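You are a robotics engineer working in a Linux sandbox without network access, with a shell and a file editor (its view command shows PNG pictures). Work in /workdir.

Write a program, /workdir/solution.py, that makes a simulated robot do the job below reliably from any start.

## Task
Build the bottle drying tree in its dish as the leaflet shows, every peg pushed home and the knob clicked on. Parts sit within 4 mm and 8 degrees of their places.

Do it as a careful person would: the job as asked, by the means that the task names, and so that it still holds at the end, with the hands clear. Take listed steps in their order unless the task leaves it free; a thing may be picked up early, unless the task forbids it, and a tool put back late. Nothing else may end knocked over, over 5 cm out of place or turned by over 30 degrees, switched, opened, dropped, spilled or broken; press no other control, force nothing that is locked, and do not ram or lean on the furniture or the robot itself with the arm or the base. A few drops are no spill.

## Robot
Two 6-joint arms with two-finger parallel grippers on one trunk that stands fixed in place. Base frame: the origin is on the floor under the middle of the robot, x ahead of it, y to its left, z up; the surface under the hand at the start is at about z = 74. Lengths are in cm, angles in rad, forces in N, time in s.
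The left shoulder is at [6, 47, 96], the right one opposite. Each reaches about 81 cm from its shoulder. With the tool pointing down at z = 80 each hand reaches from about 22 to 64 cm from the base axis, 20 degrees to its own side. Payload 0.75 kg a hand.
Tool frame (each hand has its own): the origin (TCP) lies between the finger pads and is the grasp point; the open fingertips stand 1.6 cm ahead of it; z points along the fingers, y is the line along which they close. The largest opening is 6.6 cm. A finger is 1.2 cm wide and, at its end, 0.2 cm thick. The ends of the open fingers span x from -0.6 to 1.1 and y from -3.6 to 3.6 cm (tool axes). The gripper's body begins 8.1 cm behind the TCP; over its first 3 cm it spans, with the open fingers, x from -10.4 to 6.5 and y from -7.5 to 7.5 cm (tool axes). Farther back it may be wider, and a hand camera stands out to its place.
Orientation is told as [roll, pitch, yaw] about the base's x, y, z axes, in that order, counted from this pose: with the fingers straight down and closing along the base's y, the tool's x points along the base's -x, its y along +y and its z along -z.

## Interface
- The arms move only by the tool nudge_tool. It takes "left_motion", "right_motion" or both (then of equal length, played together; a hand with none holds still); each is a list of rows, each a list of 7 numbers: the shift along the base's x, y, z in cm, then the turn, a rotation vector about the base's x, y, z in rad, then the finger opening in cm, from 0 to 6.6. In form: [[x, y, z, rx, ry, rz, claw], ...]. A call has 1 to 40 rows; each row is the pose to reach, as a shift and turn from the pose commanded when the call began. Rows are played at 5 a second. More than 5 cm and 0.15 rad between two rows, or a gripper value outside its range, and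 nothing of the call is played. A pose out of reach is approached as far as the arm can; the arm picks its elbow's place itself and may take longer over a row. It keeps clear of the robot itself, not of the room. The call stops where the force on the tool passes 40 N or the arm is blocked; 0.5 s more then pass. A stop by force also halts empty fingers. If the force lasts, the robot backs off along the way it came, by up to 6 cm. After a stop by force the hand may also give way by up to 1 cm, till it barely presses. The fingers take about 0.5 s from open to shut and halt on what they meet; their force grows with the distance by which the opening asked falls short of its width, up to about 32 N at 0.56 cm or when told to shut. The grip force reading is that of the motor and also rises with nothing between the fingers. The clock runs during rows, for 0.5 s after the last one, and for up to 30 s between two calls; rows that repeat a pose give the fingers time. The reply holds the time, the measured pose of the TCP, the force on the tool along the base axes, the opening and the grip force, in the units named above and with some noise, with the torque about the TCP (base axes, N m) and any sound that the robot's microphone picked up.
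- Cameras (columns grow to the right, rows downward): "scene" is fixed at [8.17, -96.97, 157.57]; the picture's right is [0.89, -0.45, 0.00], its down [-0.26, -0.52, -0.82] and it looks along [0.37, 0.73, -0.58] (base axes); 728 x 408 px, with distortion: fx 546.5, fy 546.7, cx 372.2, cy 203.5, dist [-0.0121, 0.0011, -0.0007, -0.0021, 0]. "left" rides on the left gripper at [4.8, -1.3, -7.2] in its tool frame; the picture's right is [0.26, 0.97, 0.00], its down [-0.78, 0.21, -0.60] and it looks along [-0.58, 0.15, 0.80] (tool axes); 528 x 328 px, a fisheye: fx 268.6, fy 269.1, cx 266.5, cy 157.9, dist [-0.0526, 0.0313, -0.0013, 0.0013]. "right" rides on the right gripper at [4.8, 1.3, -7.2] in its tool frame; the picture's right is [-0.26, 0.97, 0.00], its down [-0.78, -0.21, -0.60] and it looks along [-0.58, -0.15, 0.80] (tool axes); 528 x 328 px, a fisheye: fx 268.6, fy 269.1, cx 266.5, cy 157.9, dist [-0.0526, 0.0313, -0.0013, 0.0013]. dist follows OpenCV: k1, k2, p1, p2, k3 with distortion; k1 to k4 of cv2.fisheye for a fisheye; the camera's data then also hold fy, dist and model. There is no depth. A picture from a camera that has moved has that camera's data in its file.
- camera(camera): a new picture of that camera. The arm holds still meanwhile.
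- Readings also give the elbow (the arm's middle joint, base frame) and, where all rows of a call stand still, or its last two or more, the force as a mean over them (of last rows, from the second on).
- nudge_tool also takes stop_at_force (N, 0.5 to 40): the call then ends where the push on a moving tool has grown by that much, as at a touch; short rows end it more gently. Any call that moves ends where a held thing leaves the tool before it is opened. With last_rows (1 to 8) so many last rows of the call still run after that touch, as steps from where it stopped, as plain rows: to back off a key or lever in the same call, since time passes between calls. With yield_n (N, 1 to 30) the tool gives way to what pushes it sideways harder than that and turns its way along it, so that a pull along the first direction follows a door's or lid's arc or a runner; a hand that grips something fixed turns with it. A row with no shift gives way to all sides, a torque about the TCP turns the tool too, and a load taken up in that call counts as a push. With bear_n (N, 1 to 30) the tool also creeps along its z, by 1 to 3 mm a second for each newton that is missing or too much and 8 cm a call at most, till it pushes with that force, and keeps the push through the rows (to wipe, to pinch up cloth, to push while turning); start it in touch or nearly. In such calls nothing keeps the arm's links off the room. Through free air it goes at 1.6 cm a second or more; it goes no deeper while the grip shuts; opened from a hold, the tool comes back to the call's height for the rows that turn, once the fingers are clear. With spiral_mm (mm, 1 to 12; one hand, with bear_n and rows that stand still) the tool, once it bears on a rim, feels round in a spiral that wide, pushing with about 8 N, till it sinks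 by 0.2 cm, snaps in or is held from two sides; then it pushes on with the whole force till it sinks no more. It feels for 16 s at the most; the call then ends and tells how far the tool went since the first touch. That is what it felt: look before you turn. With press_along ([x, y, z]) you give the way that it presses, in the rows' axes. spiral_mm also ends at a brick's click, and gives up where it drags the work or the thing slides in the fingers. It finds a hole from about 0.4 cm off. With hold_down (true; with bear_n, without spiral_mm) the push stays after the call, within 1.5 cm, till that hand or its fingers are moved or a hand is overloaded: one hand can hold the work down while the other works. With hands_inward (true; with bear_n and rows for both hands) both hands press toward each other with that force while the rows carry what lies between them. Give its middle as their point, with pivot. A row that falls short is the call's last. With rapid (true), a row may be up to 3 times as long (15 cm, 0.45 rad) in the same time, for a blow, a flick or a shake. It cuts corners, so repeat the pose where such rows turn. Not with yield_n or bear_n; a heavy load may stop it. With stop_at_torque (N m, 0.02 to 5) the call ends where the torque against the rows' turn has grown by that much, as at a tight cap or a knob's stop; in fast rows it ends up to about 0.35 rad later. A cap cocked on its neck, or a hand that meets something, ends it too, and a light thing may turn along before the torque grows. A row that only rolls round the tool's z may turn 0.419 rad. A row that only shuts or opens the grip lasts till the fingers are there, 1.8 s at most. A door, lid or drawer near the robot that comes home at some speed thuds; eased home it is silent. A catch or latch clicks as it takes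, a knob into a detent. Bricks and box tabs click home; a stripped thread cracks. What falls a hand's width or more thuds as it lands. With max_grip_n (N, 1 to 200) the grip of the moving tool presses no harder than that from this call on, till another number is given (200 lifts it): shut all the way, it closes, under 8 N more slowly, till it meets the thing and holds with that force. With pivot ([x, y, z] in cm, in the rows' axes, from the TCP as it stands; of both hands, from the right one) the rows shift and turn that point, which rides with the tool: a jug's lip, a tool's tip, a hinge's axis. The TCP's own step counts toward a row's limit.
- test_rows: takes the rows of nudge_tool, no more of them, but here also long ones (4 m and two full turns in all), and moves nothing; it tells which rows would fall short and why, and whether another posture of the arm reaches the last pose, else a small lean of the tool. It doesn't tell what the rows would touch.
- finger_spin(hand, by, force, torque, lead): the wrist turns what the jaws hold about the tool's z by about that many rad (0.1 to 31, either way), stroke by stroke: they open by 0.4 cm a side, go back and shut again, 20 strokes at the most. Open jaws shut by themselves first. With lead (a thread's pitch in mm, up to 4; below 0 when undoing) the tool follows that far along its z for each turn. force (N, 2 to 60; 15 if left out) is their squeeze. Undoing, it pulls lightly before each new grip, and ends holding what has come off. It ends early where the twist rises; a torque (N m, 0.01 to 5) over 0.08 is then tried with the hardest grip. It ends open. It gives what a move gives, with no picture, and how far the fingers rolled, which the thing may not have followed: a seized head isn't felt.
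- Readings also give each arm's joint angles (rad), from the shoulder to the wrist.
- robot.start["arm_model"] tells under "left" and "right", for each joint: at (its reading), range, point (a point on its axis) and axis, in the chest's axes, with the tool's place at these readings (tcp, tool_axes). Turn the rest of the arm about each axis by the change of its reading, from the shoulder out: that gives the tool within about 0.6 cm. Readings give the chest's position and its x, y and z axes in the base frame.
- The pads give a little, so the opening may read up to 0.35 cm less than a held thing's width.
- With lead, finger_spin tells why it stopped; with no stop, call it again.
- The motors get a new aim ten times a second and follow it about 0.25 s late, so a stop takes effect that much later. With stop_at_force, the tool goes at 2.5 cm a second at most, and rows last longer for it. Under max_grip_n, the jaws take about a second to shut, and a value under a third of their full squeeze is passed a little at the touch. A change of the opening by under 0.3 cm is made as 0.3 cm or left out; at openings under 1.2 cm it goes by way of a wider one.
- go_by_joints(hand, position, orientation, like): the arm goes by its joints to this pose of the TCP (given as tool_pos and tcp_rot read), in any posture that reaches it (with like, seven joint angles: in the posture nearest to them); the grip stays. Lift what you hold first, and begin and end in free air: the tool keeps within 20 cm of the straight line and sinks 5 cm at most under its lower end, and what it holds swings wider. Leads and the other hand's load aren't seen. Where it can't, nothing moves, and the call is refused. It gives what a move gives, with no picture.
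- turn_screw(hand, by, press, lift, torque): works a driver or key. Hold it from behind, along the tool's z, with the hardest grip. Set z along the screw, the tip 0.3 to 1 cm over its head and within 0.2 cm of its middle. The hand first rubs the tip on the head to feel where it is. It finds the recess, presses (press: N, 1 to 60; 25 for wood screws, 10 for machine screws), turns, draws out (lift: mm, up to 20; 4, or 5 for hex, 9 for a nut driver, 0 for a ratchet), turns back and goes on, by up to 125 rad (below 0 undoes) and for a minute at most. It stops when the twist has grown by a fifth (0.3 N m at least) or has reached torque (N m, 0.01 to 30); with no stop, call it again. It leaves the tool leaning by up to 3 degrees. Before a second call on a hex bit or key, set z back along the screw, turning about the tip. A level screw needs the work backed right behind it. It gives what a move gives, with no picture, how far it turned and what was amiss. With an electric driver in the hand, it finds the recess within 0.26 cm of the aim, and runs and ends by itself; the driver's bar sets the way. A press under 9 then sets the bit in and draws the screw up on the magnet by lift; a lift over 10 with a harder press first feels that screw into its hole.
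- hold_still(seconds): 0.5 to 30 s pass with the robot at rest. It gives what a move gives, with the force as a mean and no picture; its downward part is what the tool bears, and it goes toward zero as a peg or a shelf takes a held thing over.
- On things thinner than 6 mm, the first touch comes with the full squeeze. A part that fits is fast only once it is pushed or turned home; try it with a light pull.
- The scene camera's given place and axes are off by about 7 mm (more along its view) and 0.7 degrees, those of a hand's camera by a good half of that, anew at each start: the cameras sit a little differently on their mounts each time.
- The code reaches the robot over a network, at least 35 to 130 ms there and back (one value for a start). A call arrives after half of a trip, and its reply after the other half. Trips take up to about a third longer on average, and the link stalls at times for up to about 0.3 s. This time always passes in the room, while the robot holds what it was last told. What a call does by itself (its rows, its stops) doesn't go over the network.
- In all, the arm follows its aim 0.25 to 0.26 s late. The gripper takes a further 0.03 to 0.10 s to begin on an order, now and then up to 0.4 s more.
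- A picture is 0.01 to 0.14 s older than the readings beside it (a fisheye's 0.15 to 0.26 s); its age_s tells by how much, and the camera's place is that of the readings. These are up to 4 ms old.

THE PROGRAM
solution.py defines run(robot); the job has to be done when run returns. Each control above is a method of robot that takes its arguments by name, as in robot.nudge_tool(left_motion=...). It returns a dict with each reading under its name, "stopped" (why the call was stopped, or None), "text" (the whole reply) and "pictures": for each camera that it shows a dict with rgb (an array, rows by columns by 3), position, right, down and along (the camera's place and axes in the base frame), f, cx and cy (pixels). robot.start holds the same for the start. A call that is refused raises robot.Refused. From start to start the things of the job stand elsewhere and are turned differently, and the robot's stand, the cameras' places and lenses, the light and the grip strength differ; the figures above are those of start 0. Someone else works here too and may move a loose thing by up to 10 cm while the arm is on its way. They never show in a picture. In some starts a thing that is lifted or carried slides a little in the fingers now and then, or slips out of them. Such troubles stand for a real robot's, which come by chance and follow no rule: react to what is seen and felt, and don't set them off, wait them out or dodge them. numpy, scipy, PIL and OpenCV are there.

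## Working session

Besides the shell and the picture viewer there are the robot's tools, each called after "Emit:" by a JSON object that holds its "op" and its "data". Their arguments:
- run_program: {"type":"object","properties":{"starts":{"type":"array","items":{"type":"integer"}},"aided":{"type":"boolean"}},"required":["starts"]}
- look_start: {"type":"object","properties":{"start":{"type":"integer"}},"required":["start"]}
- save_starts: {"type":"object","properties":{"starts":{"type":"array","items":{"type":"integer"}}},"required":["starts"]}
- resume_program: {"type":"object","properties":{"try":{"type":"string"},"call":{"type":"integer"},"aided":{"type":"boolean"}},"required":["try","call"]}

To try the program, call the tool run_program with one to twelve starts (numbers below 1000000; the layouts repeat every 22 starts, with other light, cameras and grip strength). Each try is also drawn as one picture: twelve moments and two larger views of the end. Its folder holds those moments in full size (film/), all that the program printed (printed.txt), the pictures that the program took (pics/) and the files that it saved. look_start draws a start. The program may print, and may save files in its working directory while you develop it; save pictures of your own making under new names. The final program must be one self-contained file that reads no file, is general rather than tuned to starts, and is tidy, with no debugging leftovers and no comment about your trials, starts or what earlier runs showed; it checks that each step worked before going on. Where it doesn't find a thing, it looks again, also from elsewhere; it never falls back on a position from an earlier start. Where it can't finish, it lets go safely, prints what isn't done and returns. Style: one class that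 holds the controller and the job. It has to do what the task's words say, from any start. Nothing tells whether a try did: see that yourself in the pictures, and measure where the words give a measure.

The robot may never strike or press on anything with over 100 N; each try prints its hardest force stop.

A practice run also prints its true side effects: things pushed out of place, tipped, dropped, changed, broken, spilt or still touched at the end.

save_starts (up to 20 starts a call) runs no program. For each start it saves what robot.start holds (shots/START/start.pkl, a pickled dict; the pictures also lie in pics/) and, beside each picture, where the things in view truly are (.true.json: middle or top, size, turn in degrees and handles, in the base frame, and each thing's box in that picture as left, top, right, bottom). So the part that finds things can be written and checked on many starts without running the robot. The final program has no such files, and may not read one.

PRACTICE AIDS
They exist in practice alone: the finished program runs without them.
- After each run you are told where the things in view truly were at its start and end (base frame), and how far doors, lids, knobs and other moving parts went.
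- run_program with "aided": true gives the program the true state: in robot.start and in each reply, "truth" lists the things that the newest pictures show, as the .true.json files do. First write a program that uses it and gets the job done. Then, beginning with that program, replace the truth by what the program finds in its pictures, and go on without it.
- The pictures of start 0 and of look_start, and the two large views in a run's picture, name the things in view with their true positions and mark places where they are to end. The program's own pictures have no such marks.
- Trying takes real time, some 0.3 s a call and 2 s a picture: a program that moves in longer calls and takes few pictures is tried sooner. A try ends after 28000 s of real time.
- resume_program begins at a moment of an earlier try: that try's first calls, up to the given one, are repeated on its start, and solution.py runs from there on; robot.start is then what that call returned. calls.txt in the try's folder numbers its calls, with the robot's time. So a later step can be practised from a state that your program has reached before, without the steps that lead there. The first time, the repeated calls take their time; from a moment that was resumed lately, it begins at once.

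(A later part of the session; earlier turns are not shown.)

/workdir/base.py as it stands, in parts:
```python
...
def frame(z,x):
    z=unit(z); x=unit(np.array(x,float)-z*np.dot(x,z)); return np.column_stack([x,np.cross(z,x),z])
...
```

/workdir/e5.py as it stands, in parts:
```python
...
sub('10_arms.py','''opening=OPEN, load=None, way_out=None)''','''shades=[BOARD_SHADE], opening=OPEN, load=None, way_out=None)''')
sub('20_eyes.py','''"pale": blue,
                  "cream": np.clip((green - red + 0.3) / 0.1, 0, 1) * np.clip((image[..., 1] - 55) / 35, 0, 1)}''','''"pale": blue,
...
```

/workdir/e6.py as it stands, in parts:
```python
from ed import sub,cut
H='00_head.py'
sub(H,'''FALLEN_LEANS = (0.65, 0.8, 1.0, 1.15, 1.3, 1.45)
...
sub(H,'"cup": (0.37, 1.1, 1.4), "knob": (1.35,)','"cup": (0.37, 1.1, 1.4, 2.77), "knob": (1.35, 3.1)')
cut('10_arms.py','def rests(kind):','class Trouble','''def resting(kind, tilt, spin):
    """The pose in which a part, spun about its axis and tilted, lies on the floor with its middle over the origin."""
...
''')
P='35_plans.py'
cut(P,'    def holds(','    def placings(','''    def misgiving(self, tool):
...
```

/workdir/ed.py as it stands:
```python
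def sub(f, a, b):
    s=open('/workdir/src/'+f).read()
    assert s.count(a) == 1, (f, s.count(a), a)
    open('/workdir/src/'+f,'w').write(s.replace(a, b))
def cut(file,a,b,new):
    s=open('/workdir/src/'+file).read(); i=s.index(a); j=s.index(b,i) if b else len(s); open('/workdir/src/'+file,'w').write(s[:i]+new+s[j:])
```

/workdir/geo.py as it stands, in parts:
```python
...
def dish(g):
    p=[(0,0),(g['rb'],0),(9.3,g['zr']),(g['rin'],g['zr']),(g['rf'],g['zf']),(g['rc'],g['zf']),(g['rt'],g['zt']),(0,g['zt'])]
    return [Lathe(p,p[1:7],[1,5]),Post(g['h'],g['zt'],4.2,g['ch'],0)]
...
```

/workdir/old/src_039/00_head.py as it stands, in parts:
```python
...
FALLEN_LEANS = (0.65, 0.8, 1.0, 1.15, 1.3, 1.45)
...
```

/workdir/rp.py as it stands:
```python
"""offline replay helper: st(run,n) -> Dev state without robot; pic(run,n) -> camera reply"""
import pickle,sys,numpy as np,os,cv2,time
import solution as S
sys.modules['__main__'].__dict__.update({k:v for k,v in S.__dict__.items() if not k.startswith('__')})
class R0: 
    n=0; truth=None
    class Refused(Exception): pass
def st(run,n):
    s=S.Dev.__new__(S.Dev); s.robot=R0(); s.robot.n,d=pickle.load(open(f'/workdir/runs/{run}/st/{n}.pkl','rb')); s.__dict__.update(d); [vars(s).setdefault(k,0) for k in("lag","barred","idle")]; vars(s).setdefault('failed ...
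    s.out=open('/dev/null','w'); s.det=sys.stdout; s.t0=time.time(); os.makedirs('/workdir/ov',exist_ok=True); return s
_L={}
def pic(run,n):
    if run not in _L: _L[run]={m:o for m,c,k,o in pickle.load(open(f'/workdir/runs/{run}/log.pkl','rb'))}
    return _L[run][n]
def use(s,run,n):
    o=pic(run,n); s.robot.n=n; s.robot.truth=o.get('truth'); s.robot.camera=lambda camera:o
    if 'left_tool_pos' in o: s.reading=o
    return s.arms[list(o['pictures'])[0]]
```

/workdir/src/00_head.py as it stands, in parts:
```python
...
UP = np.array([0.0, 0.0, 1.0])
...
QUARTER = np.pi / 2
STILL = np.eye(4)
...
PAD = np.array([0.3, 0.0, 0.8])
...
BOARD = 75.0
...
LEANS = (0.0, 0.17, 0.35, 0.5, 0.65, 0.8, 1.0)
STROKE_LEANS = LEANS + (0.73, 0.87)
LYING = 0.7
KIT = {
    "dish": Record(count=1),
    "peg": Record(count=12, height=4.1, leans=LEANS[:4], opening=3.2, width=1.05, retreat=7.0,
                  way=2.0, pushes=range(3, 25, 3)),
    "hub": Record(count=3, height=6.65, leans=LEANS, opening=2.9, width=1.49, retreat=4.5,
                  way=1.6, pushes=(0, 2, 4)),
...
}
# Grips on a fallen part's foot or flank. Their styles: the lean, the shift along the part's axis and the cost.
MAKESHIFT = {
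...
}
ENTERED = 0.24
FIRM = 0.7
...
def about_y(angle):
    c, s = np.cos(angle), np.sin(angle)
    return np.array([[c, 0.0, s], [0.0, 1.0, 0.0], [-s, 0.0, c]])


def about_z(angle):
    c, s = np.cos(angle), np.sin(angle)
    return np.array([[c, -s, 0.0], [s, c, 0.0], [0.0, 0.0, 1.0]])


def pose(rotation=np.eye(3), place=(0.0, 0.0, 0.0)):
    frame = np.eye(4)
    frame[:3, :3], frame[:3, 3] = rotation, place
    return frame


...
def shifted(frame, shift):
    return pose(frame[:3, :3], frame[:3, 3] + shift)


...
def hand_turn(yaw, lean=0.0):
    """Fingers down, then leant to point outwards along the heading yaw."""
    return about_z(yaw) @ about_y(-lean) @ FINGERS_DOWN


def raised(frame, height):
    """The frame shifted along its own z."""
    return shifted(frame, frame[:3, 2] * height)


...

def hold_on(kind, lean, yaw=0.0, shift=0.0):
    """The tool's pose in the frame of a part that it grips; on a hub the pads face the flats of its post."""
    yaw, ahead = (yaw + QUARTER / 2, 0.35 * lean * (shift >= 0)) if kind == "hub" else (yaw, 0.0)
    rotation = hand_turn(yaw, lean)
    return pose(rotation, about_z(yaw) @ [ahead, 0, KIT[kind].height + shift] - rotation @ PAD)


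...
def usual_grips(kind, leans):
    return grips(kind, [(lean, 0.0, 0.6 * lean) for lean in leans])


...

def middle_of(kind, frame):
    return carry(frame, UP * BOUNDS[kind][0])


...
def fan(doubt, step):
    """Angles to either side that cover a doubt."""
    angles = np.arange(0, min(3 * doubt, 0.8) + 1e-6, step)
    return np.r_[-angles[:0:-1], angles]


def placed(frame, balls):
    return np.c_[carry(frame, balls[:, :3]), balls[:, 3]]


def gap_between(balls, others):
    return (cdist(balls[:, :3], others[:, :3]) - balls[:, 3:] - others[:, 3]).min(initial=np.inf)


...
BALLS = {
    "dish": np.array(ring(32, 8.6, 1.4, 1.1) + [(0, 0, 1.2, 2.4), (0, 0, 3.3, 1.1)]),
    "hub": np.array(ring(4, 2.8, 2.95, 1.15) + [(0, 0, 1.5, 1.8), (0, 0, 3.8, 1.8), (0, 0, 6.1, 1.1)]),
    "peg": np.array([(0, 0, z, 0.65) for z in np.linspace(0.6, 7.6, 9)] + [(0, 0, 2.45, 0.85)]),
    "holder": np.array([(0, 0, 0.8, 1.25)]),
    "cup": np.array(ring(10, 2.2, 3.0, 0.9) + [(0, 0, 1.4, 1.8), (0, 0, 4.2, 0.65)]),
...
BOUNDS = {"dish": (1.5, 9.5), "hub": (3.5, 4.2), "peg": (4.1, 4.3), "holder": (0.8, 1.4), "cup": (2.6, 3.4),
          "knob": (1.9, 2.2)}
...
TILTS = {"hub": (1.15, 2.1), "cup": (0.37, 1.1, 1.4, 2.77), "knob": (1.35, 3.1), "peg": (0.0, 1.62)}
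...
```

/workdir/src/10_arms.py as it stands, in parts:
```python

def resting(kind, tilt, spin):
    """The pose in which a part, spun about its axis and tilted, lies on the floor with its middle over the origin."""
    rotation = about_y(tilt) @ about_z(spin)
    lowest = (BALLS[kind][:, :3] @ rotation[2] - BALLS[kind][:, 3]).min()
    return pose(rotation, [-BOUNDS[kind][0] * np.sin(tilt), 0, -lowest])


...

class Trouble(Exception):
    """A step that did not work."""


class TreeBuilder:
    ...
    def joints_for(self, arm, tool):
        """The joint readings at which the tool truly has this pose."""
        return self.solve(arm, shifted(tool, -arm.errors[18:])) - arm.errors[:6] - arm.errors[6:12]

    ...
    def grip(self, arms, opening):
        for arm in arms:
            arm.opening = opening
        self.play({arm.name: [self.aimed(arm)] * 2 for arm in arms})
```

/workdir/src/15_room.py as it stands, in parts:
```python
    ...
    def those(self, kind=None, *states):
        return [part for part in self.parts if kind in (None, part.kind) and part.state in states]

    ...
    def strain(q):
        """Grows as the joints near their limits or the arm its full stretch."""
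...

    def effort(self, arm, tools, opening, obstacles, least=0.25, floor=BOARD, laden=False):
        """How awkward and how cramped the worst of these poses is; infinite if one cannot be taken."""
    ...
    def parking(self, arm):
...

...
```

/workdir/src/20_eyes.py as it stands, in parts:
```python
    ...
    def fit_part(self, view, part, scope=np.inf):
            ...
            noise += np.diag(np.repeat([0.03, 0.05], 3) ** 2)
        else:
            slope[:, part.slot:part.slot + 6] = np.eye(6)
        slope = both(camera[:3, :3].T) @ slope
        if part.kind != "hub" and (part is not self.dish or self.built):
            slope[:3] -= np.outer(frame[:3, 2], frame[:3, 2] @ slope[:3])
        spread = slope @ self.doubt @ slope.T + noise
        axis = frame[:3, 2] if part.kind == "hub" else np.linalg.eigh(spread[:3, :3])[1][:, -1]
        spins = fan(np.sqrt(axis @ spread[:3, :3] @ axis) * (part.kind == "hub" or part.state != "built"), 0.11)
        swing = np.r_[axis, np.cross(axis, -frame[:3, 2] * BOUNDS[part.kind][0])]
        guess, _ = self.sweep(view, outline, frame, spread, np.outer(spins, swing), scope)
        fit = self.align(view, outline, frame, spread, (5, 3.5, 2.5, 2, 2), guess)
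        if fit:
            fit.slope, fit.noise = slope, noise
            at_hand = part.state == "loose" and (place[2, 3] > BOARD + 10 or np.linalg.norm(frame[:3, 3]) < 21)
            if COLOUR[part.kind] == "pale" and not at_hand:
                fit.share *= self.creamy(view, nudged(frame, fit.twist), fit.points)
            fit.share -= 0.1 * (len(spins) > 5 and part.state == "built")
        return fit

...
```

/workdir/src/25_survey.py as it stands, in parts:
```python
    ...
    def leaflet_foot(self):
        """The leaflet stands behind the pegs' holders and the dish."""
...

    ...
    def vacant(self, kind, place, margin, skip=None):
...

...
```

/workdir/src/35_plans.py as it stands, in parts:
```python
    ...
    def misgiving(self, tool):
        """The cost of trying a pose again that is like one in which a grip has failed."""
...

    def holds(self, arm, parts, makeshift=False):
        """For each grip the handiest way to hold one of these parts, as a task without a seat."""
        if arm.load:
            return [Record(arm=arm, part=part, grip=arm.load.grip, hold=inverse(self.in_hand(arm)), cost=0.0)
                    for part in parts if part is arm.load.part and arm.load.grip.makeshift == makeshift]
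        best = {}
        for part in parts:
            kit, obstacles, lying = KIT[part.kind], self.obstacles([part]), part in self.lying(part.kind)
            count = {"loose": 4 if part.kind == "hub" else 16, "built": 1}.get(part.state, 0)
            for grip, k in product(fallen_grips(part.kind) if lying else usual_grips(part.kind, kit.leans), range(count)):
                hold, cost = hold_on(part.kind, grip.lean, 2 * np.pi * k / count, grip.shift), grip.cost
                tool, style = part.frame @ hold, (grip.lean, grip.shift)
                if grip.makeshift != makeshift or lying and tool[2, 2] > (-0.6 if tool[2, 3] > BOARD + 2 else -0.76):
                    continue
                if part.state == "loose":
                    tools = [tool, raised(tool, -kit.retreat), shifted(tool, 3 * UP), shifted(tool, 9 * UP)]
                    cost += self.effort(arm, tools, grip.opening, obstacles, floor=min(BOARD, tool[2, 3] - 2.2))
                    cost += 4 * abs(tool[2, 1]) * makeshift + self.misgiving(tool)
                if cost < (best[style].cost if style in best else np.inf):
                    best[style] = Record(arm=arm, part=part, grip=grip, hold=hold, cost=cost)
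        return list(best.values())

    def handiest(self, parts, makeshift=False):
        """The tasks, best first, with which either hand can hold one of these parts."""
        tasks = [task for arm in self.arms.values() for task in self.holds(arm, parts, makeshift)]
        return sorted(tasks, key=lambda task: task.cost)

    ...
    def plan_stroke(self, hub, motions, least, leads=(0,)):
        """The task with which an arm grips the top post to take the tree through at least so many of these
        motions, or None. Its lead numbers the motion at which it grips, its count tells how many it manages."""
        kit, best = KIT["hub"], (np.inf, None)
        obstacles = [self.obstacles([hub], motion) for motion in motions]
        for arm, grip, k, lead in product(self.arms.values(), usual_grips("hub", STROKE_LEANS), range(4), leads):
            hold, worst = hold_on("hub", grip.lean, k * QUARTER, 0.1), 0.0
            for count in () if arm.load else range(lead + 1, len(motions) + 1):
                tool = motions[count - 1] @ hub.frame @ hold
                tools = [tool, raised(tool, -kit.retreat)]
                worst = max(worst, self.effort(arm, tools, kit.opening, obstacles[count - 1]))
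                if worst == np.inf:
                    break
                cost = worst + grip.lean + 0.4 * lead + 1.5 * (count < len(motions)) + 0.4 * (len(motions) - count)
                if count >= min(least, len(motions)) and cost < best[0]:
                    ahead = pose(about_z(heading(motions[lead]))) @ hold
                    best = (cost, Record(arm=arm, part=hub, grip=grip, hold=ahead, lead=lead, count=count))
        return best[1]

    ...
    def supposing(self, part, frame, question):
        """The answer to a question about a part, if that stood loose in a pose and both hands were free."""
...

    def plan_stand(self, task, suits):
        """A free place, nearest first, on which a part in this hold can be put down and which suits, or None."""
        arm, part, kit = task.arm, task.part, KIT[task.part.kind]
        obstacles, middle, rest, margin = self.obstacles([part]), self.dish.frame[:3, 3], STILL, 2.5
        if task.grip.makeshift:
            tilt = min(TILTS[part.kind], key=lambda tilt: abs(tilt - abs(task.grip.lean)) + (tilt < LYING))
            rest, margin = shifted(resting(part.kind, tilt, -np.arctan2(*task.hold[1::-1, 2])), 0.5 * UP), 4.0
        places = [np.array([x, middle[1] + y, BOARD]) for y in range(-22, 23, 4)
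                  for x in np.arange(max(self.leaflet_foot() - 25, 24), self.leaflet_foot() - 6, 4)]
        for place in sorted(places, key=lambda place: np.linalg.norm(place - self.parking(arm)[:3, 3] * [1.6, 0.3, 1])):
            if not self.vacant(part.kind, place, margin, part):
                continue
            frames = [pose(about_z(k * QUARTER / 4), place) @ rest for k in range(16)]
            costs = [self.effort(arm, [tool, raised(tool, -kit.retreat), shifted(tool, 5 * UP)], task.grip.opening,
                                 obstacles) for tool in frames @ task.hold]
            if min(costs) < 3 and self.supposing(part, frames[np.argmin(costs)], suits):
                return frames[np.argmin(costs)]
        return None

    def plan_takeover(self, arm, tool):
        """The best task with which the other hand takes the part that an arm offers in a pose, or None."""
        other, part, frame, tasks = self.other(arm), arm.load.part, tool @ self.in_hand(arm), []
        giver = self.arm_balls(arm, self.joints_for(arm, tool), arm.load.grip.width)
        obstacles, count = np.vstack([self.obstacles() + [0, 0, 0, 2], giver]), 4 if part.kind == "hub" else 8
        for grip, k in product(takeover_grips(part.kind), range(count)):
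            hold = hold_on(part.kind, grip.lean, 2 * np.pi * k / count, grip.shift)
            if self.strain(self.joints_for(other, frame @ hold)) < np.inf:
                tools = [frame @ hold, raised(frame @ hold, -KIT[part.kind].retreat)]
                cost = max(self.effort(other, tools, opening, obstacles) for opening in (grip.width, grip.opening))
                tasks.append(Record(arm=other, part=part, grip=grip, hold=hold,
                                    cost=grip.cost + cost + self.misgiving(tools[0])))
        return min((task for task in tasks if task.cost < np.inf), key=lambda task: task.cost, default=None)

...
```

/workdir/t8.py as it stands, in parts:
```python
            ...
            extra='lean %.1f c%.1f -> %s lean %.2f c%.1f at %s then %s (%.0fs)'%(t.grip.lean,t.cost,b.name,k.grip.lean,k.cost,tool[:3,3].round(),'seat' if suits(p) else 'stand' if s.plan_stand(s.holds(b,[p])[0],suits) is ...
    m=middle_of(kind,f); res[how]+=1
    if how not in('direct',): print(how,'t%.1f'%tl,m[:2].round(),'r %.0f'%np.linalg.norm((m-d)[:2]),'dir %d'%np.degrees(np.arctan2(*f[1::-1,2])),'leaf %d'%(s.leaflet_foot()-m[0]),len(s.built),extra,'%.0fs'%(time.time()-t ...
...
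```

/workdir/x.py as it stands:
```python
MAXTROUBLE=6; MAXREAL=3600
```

```bash
cd /workdir; sleep 60; cat d1.txt | tail -8; cat > t9.py <<'E'
exec(open('t8.py').read().replace("    m=middle_of(kind,f); res[how]+=1","""    if 'NOTHING' in extra:
        h=s.holds(b,[p])[0]; print('  any stand',s.plan_stand(h,lambda q:True) is not None,'dish',d.round(),'loose',[(q.kind,q.frame[:2,3].round().tolist()) for q in s.those(None,'loose') if q.kind in('hub','cup','knob')],'orig suits',bool(s.supposing(p,pose(place=o),suits)),run)
    if how is None:
        print('  dish',d.round(),[(round(gap_between(placed(f,BALLS[kind]),placed(q.frame,BALLS[q.kind])),1),q.kind) for q in s.those(None,'loose','built') if q is not p and gap_between(placed(f,BALLS[kind]),placed(q.frame,BALLS[q.kind]))<4],'proper',[(t.arm.name,t.grip.lean) for t in s.handiest([p])])
    m=middle_of(kind,f); res[how]+=1"""))
E
timeout 500 python3 t9.py 1 40 hub | grep -A1 "^  "
```

```text
handover t2.1 [31. 14.] r 17 dir -168 leaf 21 5 lean -1.9 c2.0 -> right lean 0.00 c0.0 at [ 30.  16. 100.] then seat (1s) 1s
handover t2.1 [ 53. -25.] r 16 dir 19 leaf 13 5 lean 2.3 c2.0 -> left lean 0.00 c0.0 at [ 44.   8. 100.] then NOTHING (1s) 1s
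handover t2.1 [ 32. -32.] r 23 dir 160 leaf 25 5 lean -2.5 c2.0 -> left lean 0.00 c0.0 at [ 37.   8. 106.] then stand (1s) 1s
handover t2.1 [50. 20.] r 17 dir 36 leaf 22 10 lean 2.1 c2.0 -> right lean 0.00 c0.0 at [ 37.  16. 100.] then stand (1s) 1s
None t1.1 [ 57. -13.] r 14 dir 52 leaf 14 5  0s
handover t2.1 [ 45. -15.] r 16 dir 0 leaf 7 10 lean 1.9 c2.1 -> left lean 0.00 c0.0 at [ 30.  16. 100.] then stand (1s) 1s
handover t2.1 [ 41. -25.] r 24 dir -2 leaf 10 10 lean 1.9 c2.0 -> left lean 0.00 c0.0 at [ 30.  16. 100.] then stand (1s) 1s
Counter({'handover': 24, 'direct': 9, None: 7})
  any stand False dish [ 49. -10.  75.] loose [('hub', [47.0, 5.0]), ('cup', [33.0, -13.0]), ('knob', [36.0, -43.0])] orig suits True 034_start16
handover t2.1 [ 53. -26.] r 17 dir -37 leaf 13 5 lean -2.1 c2.0 -> left lean 0.00 c0.0 at [ 44.   8. 100.] then NOTHING (1s) 1s
--
  any stand False dish [ 49. -10.  75.] loose [('hub', [47.0, 5.0]), ('cup', [33.0, -13.0]), ('knob', [36.0, -43.0])] orig suits True 034_start16
handover t2.1 [ 57. -30.] r 22 dir 105 leaf 9 5 lean -2.1 c2.1 -> left lean 0.00 c0.0 at [ 44.   8. 100.] then NOTHING (1s) 1s
  any stand False dish [51. -1. 75.] loose [('hub', [46.0, 16.0]), ('hub', [62.0, -18.0]), ('cup', [52.0, -18.0]), ('knob', [44.0, -23.0])] orig suits True 034_start15
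handover t2.1 [62.  9.] r 16 dir -35 leaf 9 0 lean 2.7 c2.5 -> right lean 0.00 c0.0 at [ 44.  16. 106.] then NOTHING (1s) 1s
  dish [ 42. -11.  75.] [(np.float64(1.8), 'cup')] proper []
None t1.1 [25. -8.] r 17 dir -128 leaf 31 10  0s
  dish [46.  3. 75.] [(np.float64(0.2), 'dish')] proper []
None t1.1 [53. 13.] r 12 dir -157 leaf 19 10  0s
--
  dish [ 52. -10.  75.] [] proper []
None t2.1 [61.  6.] r 18 dir 144 leaf 5 0  0s
--
  dish [45.  3. 75.] [] proper []
None t1.1 [63. 17.] r 23 dir -119 leaf 8 5  0s
--
  any stand False dish [ 52. -11.  75.] loose [('hub', [56.0, 7.0]), ('hub', [47.0, 5.0]), ('cup', [33.0, -13.0]), ('knob', [36.0, -43.0])] orig suits True 034_start16
handover t2.1 [ 53. -26.] r 15 dir -106 leaf 13 0 lean -1.9 c2.0 -> left lean 0.00 c0.0 at [ 44.   8. 100.] then NOTHING (1s) 1s
--
  dish [ 48. -10.  75.] [] proper []
None t1.1 [ 60. -22.] r 17 dir 160 leaf 6 10  0s
  dish [ 52. -11.  75.] [(np.float64(1.6), 'dish'), (np.float64(2.8), 'hub')] proper []
None t1.1 [56.  3.] r 14 dir 27 leaf 10 0  0s
--
  any stand False dish [ 49. -10.  75.] loose [('hub', [47.0, 5.0]), ('cup', [33.0, -13.0]), ('knob', [36.0, -43.0])] orig suits True 034_start16
handover t2.1 [ 53. -25.] r 16 dir 19 leaf 13 5 lean 2.3 c2.0 -> left lean 0.00 c0.0 at [ 44.   8. 100.] then NOTHING (1s) 1s
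--
  dish [47. -4. 75.] [(np.float64(0.8), 'dish'), (np.float64(-0.2), 'cup')] proper []
None t1.1 [ 57. -13.] r 14 dir 52 leaf 14 5  0s
```

```bash
cd /workdir; cat > e7.py <<'E'
from ed import sub,cut
H='00_head.py'
cut(H,"# Grips on a fallen part's foot or flank.",'ENTERED = 0.24','''FALLEN_LEANS = {"peg": (), "hub": LEANS[3:] + (1.15, 1.35), "cup": LEANS[3:] + (1.15,), "knob": LEANS[3:] + (1.15, 1.35)}
# Makeshift grips on a fallen part: where the pads meet it (heading, radius, height), with which leans and opening,
# the width that the grip then reads, and its cost. A peg held near its plug leaves room for a grip from its tip.
MAKESHIFT = {
    "peg": [((0, 0, height), np.linspace(0.97, 2.17, 5), 2.4, 1.05, cost)
            for height, cost in ((1.0, 0.3), (3.9, 0.0), (4.8, 2.0), (5.9, 2.2), (7.0, 2.4))],
    "hub": [((QUARTER / 2, 0, 0.7), np.linspace(1.85, np.pi, 7), 5.0, 3.28, 0.0),
            ((0, 2.85, 3.0), np.linspace(0.4, 2.8, 9), 3.3, 1.72, 0.0)],
    "cup": [((0, 0, 0.8), np.linspace(1.6, np.pi, 8), 5.0, 3.28, 0.0)],
    "knob": [((0, 0, 0.55), np.linspace(1.6, np.pi, 8), 3.5, 1.85, 0.0)],
}
''')
cut(H,'def hold_on(','def middle_of(','''def hold_at(yaw, radius, height, lean, roll=0.0):
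    """The tool's pose in the frame of a part that it grips, the hand leaning to the side on which the pads are."""
    rotation = hand_turn(yaw, lean) @ about_z(roll)
    return pose(rotation, about_z(yaw) @ [-radius, 0, height] - rotation @ PAD)


def usual_grip(kind, lean, shift=0.0):
    """A grip from above; a hub is gripped by the flats of its post."""
    kit, (yaw, radius) = KIT[kind], (QUARTER / 2, -0.35 * lean) if kind == "hub" else (0.0, 0.0)
    return Record(hold=hold_at(yaw, radius, kit.height + shift, lean), lean=lean, opening=kit.opening, width=kit.width,
                  cost=0.6 * lean + shift, makeshift=False)


def makeshift_grips(rows):
    """Grips that only serve to pass a part on to the other hand."""
    return [Record(hold=hold_at(*point, lean, roll), lean=lean, opening=opening, width=width, cost=cost, makeshift=True)
            for point, leans, opening, width, cost in rows for lean in leans for roll in (0, np.pi)]


def takeover_grips(kind):
    """Grips on a part in the other hand; a peg held by its tip is taken near its plug and then passed back."""
    if kind != "peg":
        return [usual_grip(kind, lean) for lean in (0.35, 0.65)]
    return ([usual_grip(kind, lean, shift) for lean in (0.0, 0.35) for shift in (0.0, 1.0, 1.7, 2.1)]
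            + makeshift_grips([((0, 0, 1.0), (1.6, 2.1), KIT[kind].opening, KIT[kind].width, 8.0)]))


def spins(kind, count=16):
    """Turns about a part's axis after which it has the same shape."""
    return [pose(about_z(angle)) for angle in np.linspace(0, 2 * np.pi, 4 if kind == "hub" else count, endpoint=False)]


''')
cut('10_arms.py','def resting(','class Trouble','''def resting(kind, tilt):
    """The pose in which a tilted part lies on the floor with its middle over the origin."""
    rotation = about_y(tilt) @ about_z(QUARTER / 2 * (kind == "hub"))
    lowest = (BALLS[kind][:, :3] @ rotation[2] - BALLS[kind][:, 3]).min()
    return pose(rotation, [-BOUNDS[kind][0] * np.sin(tilt), 0, -lowest])


def rests(kind):
    """All poses in which a part may have come to rest."""
    return [pose(about_z(yaw)) @ resting(kind, tilt) for tilt in TILTS[kind]
            for yaw in np.linspace(0, 2 * np.pi, int(11 * BOUNDS[kind][1] * np.sin(tilt)) + 1, endpoint=False)]


''')
sub('20_eyes.py','''        spins = fan(np.sqrt''','''        angles = fan(np.sqrt''')
sub('20_eyes.py','np.outer(spins, swing)','np.outer(angles, swing)')
sub('20_eyes.py','len(spins) > 5','len(angles) > 5')
P='35_plans.py'
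cut(P,'        best = {}\n','    def handiest(','''        best = {}
        for part in parts:
            kit, obstacles, lying = KIT[part.kind], self.obstacles([part]), part in self.lying(part.kind)
            grips = [usual_grip(part.kind, lean) for lean in (FALLEN_LEANS[part.kind] if lying else kit.leans)]
            turns = {"loose": spins(part.kind), "built": [STILL]}.get(part.state, [])
            for (k, grip), spin in product(enumerate(makeshift_grips(MAKESHIFT[part.kind]) if makeshift else grips), turns):
                tool, cost = part.frame @ spin @ grip.hold, grip.cost
                slant = np.arccos(np.clip(-tool[2, 2], -1, 1))
                if lying and slant > (0.95 if tool[2, 3] > BOARD + 2.3 else 0.7):
                    continue
                if part.state == "loose":
                    tools = [tool, raised(tool, -kit.retreat), shifted(tool, 3 * UP), shifted(tool, 9 * UP)]
                    cost += self.effort(arm, tools, grip.opening, obstacles, floor=min(BOARD, tool[2, 3] - 2.2))
                    cost += (slant + 3 * abs(tool[2, 1])) * makeshift + self.misgiving(tool)
                if cost < (best[k].cost if k in best else np.inf):
                    best[k] = Record(arm=arm, part=part, grip=grip, hold=spin @ grip.hold, cost=cost)
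        return list(best.values())

''')
sub(P,'''            for (k, grip), spin in product(enumerate(makeshift_grips(MAKESHIFT[part.kind]) if makeshift else grips), turns):
''','''            for (k, grip), spin in product(enumerate(grips), turns):
''')
sub(P,'''            turns = {"loose"''','''            grips = makeshift_grips(MAKESHIFT[part.kind]) if makeshift else grips
            turns = {"loose"''')
sub(P,'''        for arm, grip, k, lead in product(self.arms.values(), usual_grips("hub", STROKE_LEANS), range(4), leads):
            hold, worst = hold_on("hub", grip.lean, k * QUARTER, 0.1), 0.0
''','''        grips = [usual_grip("hub", lean, 0.1) for lean in STROKE_LEANS]
        for arm, grip, spin, lead in product(self.arms.values(), grips, spins("hub"), leads):
            hold, worst = spin @ grip.hold, 0.0
''')
cut(P,'    def plan_stand(','    def plan_takeover(','''    def plan_stand(self, task, suits):
        """A free place, nearest first, on which a part in this hold can be put down and which suits, or None.

        The part is stood upright if the grip allows that; else it is laid down.
        """
        arm, part, kit = task.arm, task.part, KIT[task.part.kind]
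        obstacles, middle, rest, margin = self.obstacles([part]), self.dish.frame[:3, 3], STILL, 1.8
        if task.grip.makeshift or task.grip.lean > max(LEANS):
            lying = [shifted(resting(part.kind, tilt) @ spin, 0.4 * UP)
                     for tilt in TILTS[part.kind] if tilt > LYING for spin in spins(part.kind)]
            rest, margin = min(lying, key=lambda frame: (frame @ task.hold)[2, 2]), 4.0 if part.kind == "peg" else 2.5
        places = [np.array([x, middle[1] + y, BOARD]) for y in range(-33, 34, 3)
                  for x in np.arange(max(self.leaflet_foot() - 25, 24), self.leaflet_foot() - 6, 3)]
        for place in sorted(places, key=lambda place: np.linalg.norm(place - self.parking(arm)[:3, 3] * [1.6, 0.3, 1])):
            if not self.vacant(part.kind, place, margin, part):
                continue
            frames = [pose(about_z(k * QUARTER / 4), place) @ rest for k in range(16)]
            costs = [self.effort(arm, [tool, raised(tool, -kit.retreat), shifted(tool, 5 * UP)], task.grip.opening,
                                 obstacles) for tool in frames @ task.hold]
            for k in np.argsort(costs)[:1 if rest is STILL else 12:3]:
                if costs[k] < 3 and self.supposing(part, frames[k], suits):
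                    return frames[k]
        return None

''')
cut(P,'''        obstacles, count = np.vstack([self.obstacles() + [0, 0, 0, 2], giver])''','''            if self.strain(self.joints_for(other, frame @ hold))''','''        obstacles = np.vstack([self.obstacles() + [0, 0, 0, 2], giver])
        for grip, spin in product(takeover_grips(part.kind), spins(part.kind, 8)):
            hold = spin @ grip.hold
''')
E
python3 e7.py;  ./build.sh x.py; awk 'length>120{print FILENAME": "FNR": "$0}' src/[0-9]*.py; grep -n "hold_on" src/*.py; timeout 550 python3 t9.py 1 40 hub | cut -c1-200
```

```text
src/00_head.py: 79: FALLEN_LEANS = {"peg": (), "hub": LEANS[3:] + (1.15, 1.35), "cup": LEANS[3:] + (1.15,), "knob": LEANS[3:] + (1.15, 1.35)}
handover t2.1 [ 43. -17.] r 17 dir 164 leaf 9 0 lean 2.1 c0.0 -> left lean 0.35 c0.2 at [ 30.  16. 100.] then seat (1s) 1s
handover t2.1 [35. 26.] r 26 dir -109 leaf 27 5 lean 2.1 c0.0 -> right lean 0.35 c0.2 at [ 37.  16. 100.] then stand (1s) 1s
handover t2.1 [ 52. -33.] r 26 dir -122 leaf 9 10 lean 2.1 c0.0 -> left lean 0.35 c0.2 at [ 37.   8. 100.] then stand (1s) 1s
handover t2.1 [ 45. -22.] r 21 dir -14 leaf 6 10 lean 2.1 c0.0 -> left lean 0.35 c0.2 at [ 30.  16. 100.] then seat (1s) 1s
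handover t2.1 [ 53. -26.] r 17 dir -37 leaf 13 5 lean 2.1 c0.0 -> left lean 0.35 c0.2 at [ 44.   8. 100.] then stand (1s) 1s
handover t2.1 [48.  6.] r 17 dir 150 leaf 13 0 lean 1.9 c0.8 -> right lean 0.35 c0.2 at [ 44.   8. 100.] then seat (2s) 2s
handover t2.1 [ 57. -30.] r 22 dir 105 leaf 9 5 lean 2.1 c0.1 -> left lean 0.35 c0.2 at [ 44.   8. 100.] then stand (1s) 1s
handover t2.1 [62.  9.] r 16 dir -35 leaf 9 0 lean 2.7 c1.1 -> right lean 0.35 c0.2 at [ 44.  16. 100.] then seat (1s) 1s
handover t1.1 [53. 13.] r 12 dir -157 leaf 19 10 lean 1.3 c2.7 -> right lean 0.35 c0.2 at [ 37.  16. 100.] then stand (2s) 2s
handover t2.1 [29. -4.] r 18 dir 157 leaf 32 5 lean 2.1 c0.0 -> left lean 0.35 c0.2 at [ 44.   8. 100.] then stand (1s) 1s
  dish [ 52. -10.  75.] [] proper []
None t2.1 [61.  6.] r 18 dir 144 leaf 5 0  0s
handover t2.1 [ 46. -21.] r 13 dir 74 leaf 15 10 lean 2.3 c0.4 -> left lean 0.35 c0.2 at [ 37.   8. 100.] then stand (1s) 1s
handover t2.1 [ 49. -27.] r 17 dir -179 leaf 17 10 lean 2.1 c0.0 -> left lean 0.35 c0.2 at [ 44.   8. 100.] then stand (1s) 1s
handover t1.1 [63. 17.] r 23 dir -119 leaf 8 5 lean 1.0 c3.0 -> right lean 0.65 c0.4 at [ 37.  16. 100.] then seat (1s) 1s
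handover t2.1 [47. 12.] r 23 dir -99 leaf 18 0 lean 2.1 c0.4 -> right lean 0.35 c0.2 at [ 44.   8. 100.] then seat (1s) 1s
handover t2.1 [45.  9.] r 20 dir 32 leaf 17 0 lean 2.1 c0.2 -> right lean 0.35 c0.2 at [ 44.   8. 100.] then seat (1s) 1s
handover t2.1 [33.  2.] r 18 dir -57 leaf 23 0 lean 2.1 c0.0 -> right lean 0.35 c0.2 at [ 37.   8. 100.] then seat (2s) 2s
  any stand False dish [ 52. -11.  75.] loose [('hub', [56.0, 7.0]), ('hub', [47.0, 5.0]), ('cup', [33.0, -13.0]), ('knob', [36.0, -43.0])] orig suits True 034_start16
handover t2.1 [ 53. -26.] r 15 dir -106 leaf 13 0 lean 2.1 c0.1 -> left lean 0.35 c0.2 at [ 44.   8. 100.] then NOTHING (1s) 1s
handover t2.1 [36. 15.] r 15 dir 7 leaf 26 10 lean 2.1 c0.0 -> right lean 0.35 c0.2 at [ 44.  16. 100.] then stand (1s) 1s
handover t1.1 [ 60. -22.] r 17 dir 160 leaf 6 10 lean 1.3 c2.8 -> left lean 0.35 c0.2 at [ 44.   8. 100.] then stand (1s) 1s
handover t1.1 [56.  3.] r 14 dir 27 leaf 10 0 lean 1.0 c3.3 -> right lean 0.65 c0.4 at [ 44.   8. 100.] then seat (1s) 1s
handover t2.1 [ 52. -22.] r 13 dir 150 leaf 14 10 lean 2.1 c0.1 -> left lean 0.35 c0.2 at [ 44.   8. 100.] then stand (1s) 1s
handover t1.1 [50. 14.] r 12 dir -106 leaf 22 10 lean 1.9 c1.4 -> right lean 0.35 c0.2 at [ 37.  16. 100.] then stand (1s) 1s
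handover t2.1 [31. 14.] r 17 dir -168 leaf 21 5 lean 2.1 c0.0 -> right lean 0.35 c0.2 at [ 30.  16. 100.] then seat (1s) 1s
handover t2.1 [ 53. -25.] r 16 dir 19 leaf 13 5 lean 2.1 c0.0 -> left lean 0.35 c0.2 at [ 44.   8. 100.] then stand (1s) 1s
handover t2.1 [ 32. -32.] r 23 dir 160 leaf 25 5 lean 2.1 c0.0 -> left lean 0.35 c0.2 at [ 37.   8. 100.] then stand (1s) 1s
handover t2.1 [50. 20.] r 17 dir 36 leaf 22 10 lean 2.1 c0.0 -> right lean 0.35 c0.2 at [ 37.  16. 100.] then stand (1s) 2s
  dish [47. -4. 75.] [(np.float64(0.8), 'dish'), (np.float64(-0.2), 'cup')] proper []
None t1.1 [ 57. -13.] r 14 dir 52 leaf 14 5  0s
handover t2.1 [ 45. -15.] r 16 dir 0 leaf 7 10 lean 1.9 c0.4 -> left lean 0.35 c0.2 at [ 30.  16. 100.] then seat (2s) 2s
handover t2.1 [ 41. -25.] r 24 dir -2 leaf 10 10 lean 2.1 c0.0 -> left lean 0.35 c0.2 at [ 30.  16. 100.] then seat (2s) 2s
Counter({'handover': 28, 'direct': 10, None: 2})
```

```bash
cd /workdir && ls && cat build.sh b2.sh && wc -l src/*.py && awk 'length>120{print FILENAME": "FNR": "length}' src/*.py
```

```text
__pycache__
a1.py
an1.py
b2.sh
base.py
build.sh
cal1.py
cal2.py
cal3.py
cal4.pkl
cal4.py
cal5.py
cal6.py
cal7.py
cal8.py
cal9.py
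cs.py
cs2.py
d1.txt
d2.txt
dry.py
e1.py
e2.py
e3.py
e4.py
e5.py
e6.py
e7.py
ed.py
geo.py
kin.py
layouts.py
mo.py
mp.py
old
ov
ov.py
p1.py
p2.py
p3.py
ph.py
ph1.pkl
ph1.txt
ph2.pkl
ph2.txt
ph3.py
pics
rp.py
runs
shots
solution.py
src
st1.py
start0
t.py
t1.py
t2.py
t3.py
t4.py
t5.py
t6.py
t7.py
t8.py
t9.py
v
vis.py
x.py
x1.py
x2.py
x3.py
x4.py
x5.py
x6.py
x7.py
x8.py
x9.py
xl.py
#!/bin/bash
cd /workdir; if [ -z "$1" ]; then cat src/[0-9]*.py src/zz_run.py > solution.py; else cat src/[0-9]*.py src/dev.py "$@" > solution.py; fi; python3 -m py_compile solution.py
./build.sh x2.py; sed -i 's/and len(pegs) < 4:/and False:/; s/for kind in ("hub", "peg", "cup", "knob")/for kind in ("hub", "cup", "knob")/' solution.py; python3 -m py_compile solution.py
   402 src/00_head.py
   238 src/10_arms.py
   165 src/15_room.py
   430 src/20_eyes.py
   232 src/25_survey.py
   360 src/30_hands.py
   188 src/35_plans.py
   164 src/40_job.py
   158 src/dev.py
     6 src/zz_run.py
  2343 total
src/00_head.py: 79: 121
src/dev.py: 25: 144
src/dev.py: 27: 147
src/dev.py: 38: 173
src/dev.py: 39: 129
src/dev.py: 47: 281
src/dev.py: 52: 163
src/dev.py: 54: 159
src/dev.py: 66: 148
src/dev.py: 68: 196
src/dev.py: 73: 240
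src/dev.py: 76: 130
src/dev.py: 77: 196
src/dev.py: 78: 160
src/dev.py: 82: 243
src/dev.py: 89: 121
src/dev.py: 95: 178
src/dev.py: 97: 397
src/dev.py: 102: 140
src/dev.py: 103: 180
src/dev.py: 106: 146
src/dev.py: 115: 122
src/dev.py: 117: 140
src/dev.py: 123: 163
src/dev.py: 128: 234
src/dev.py: 130: 190
src/dev.py: 131: 206
src/dev.py: 142: 241
src/dev.py: 144: 186
```

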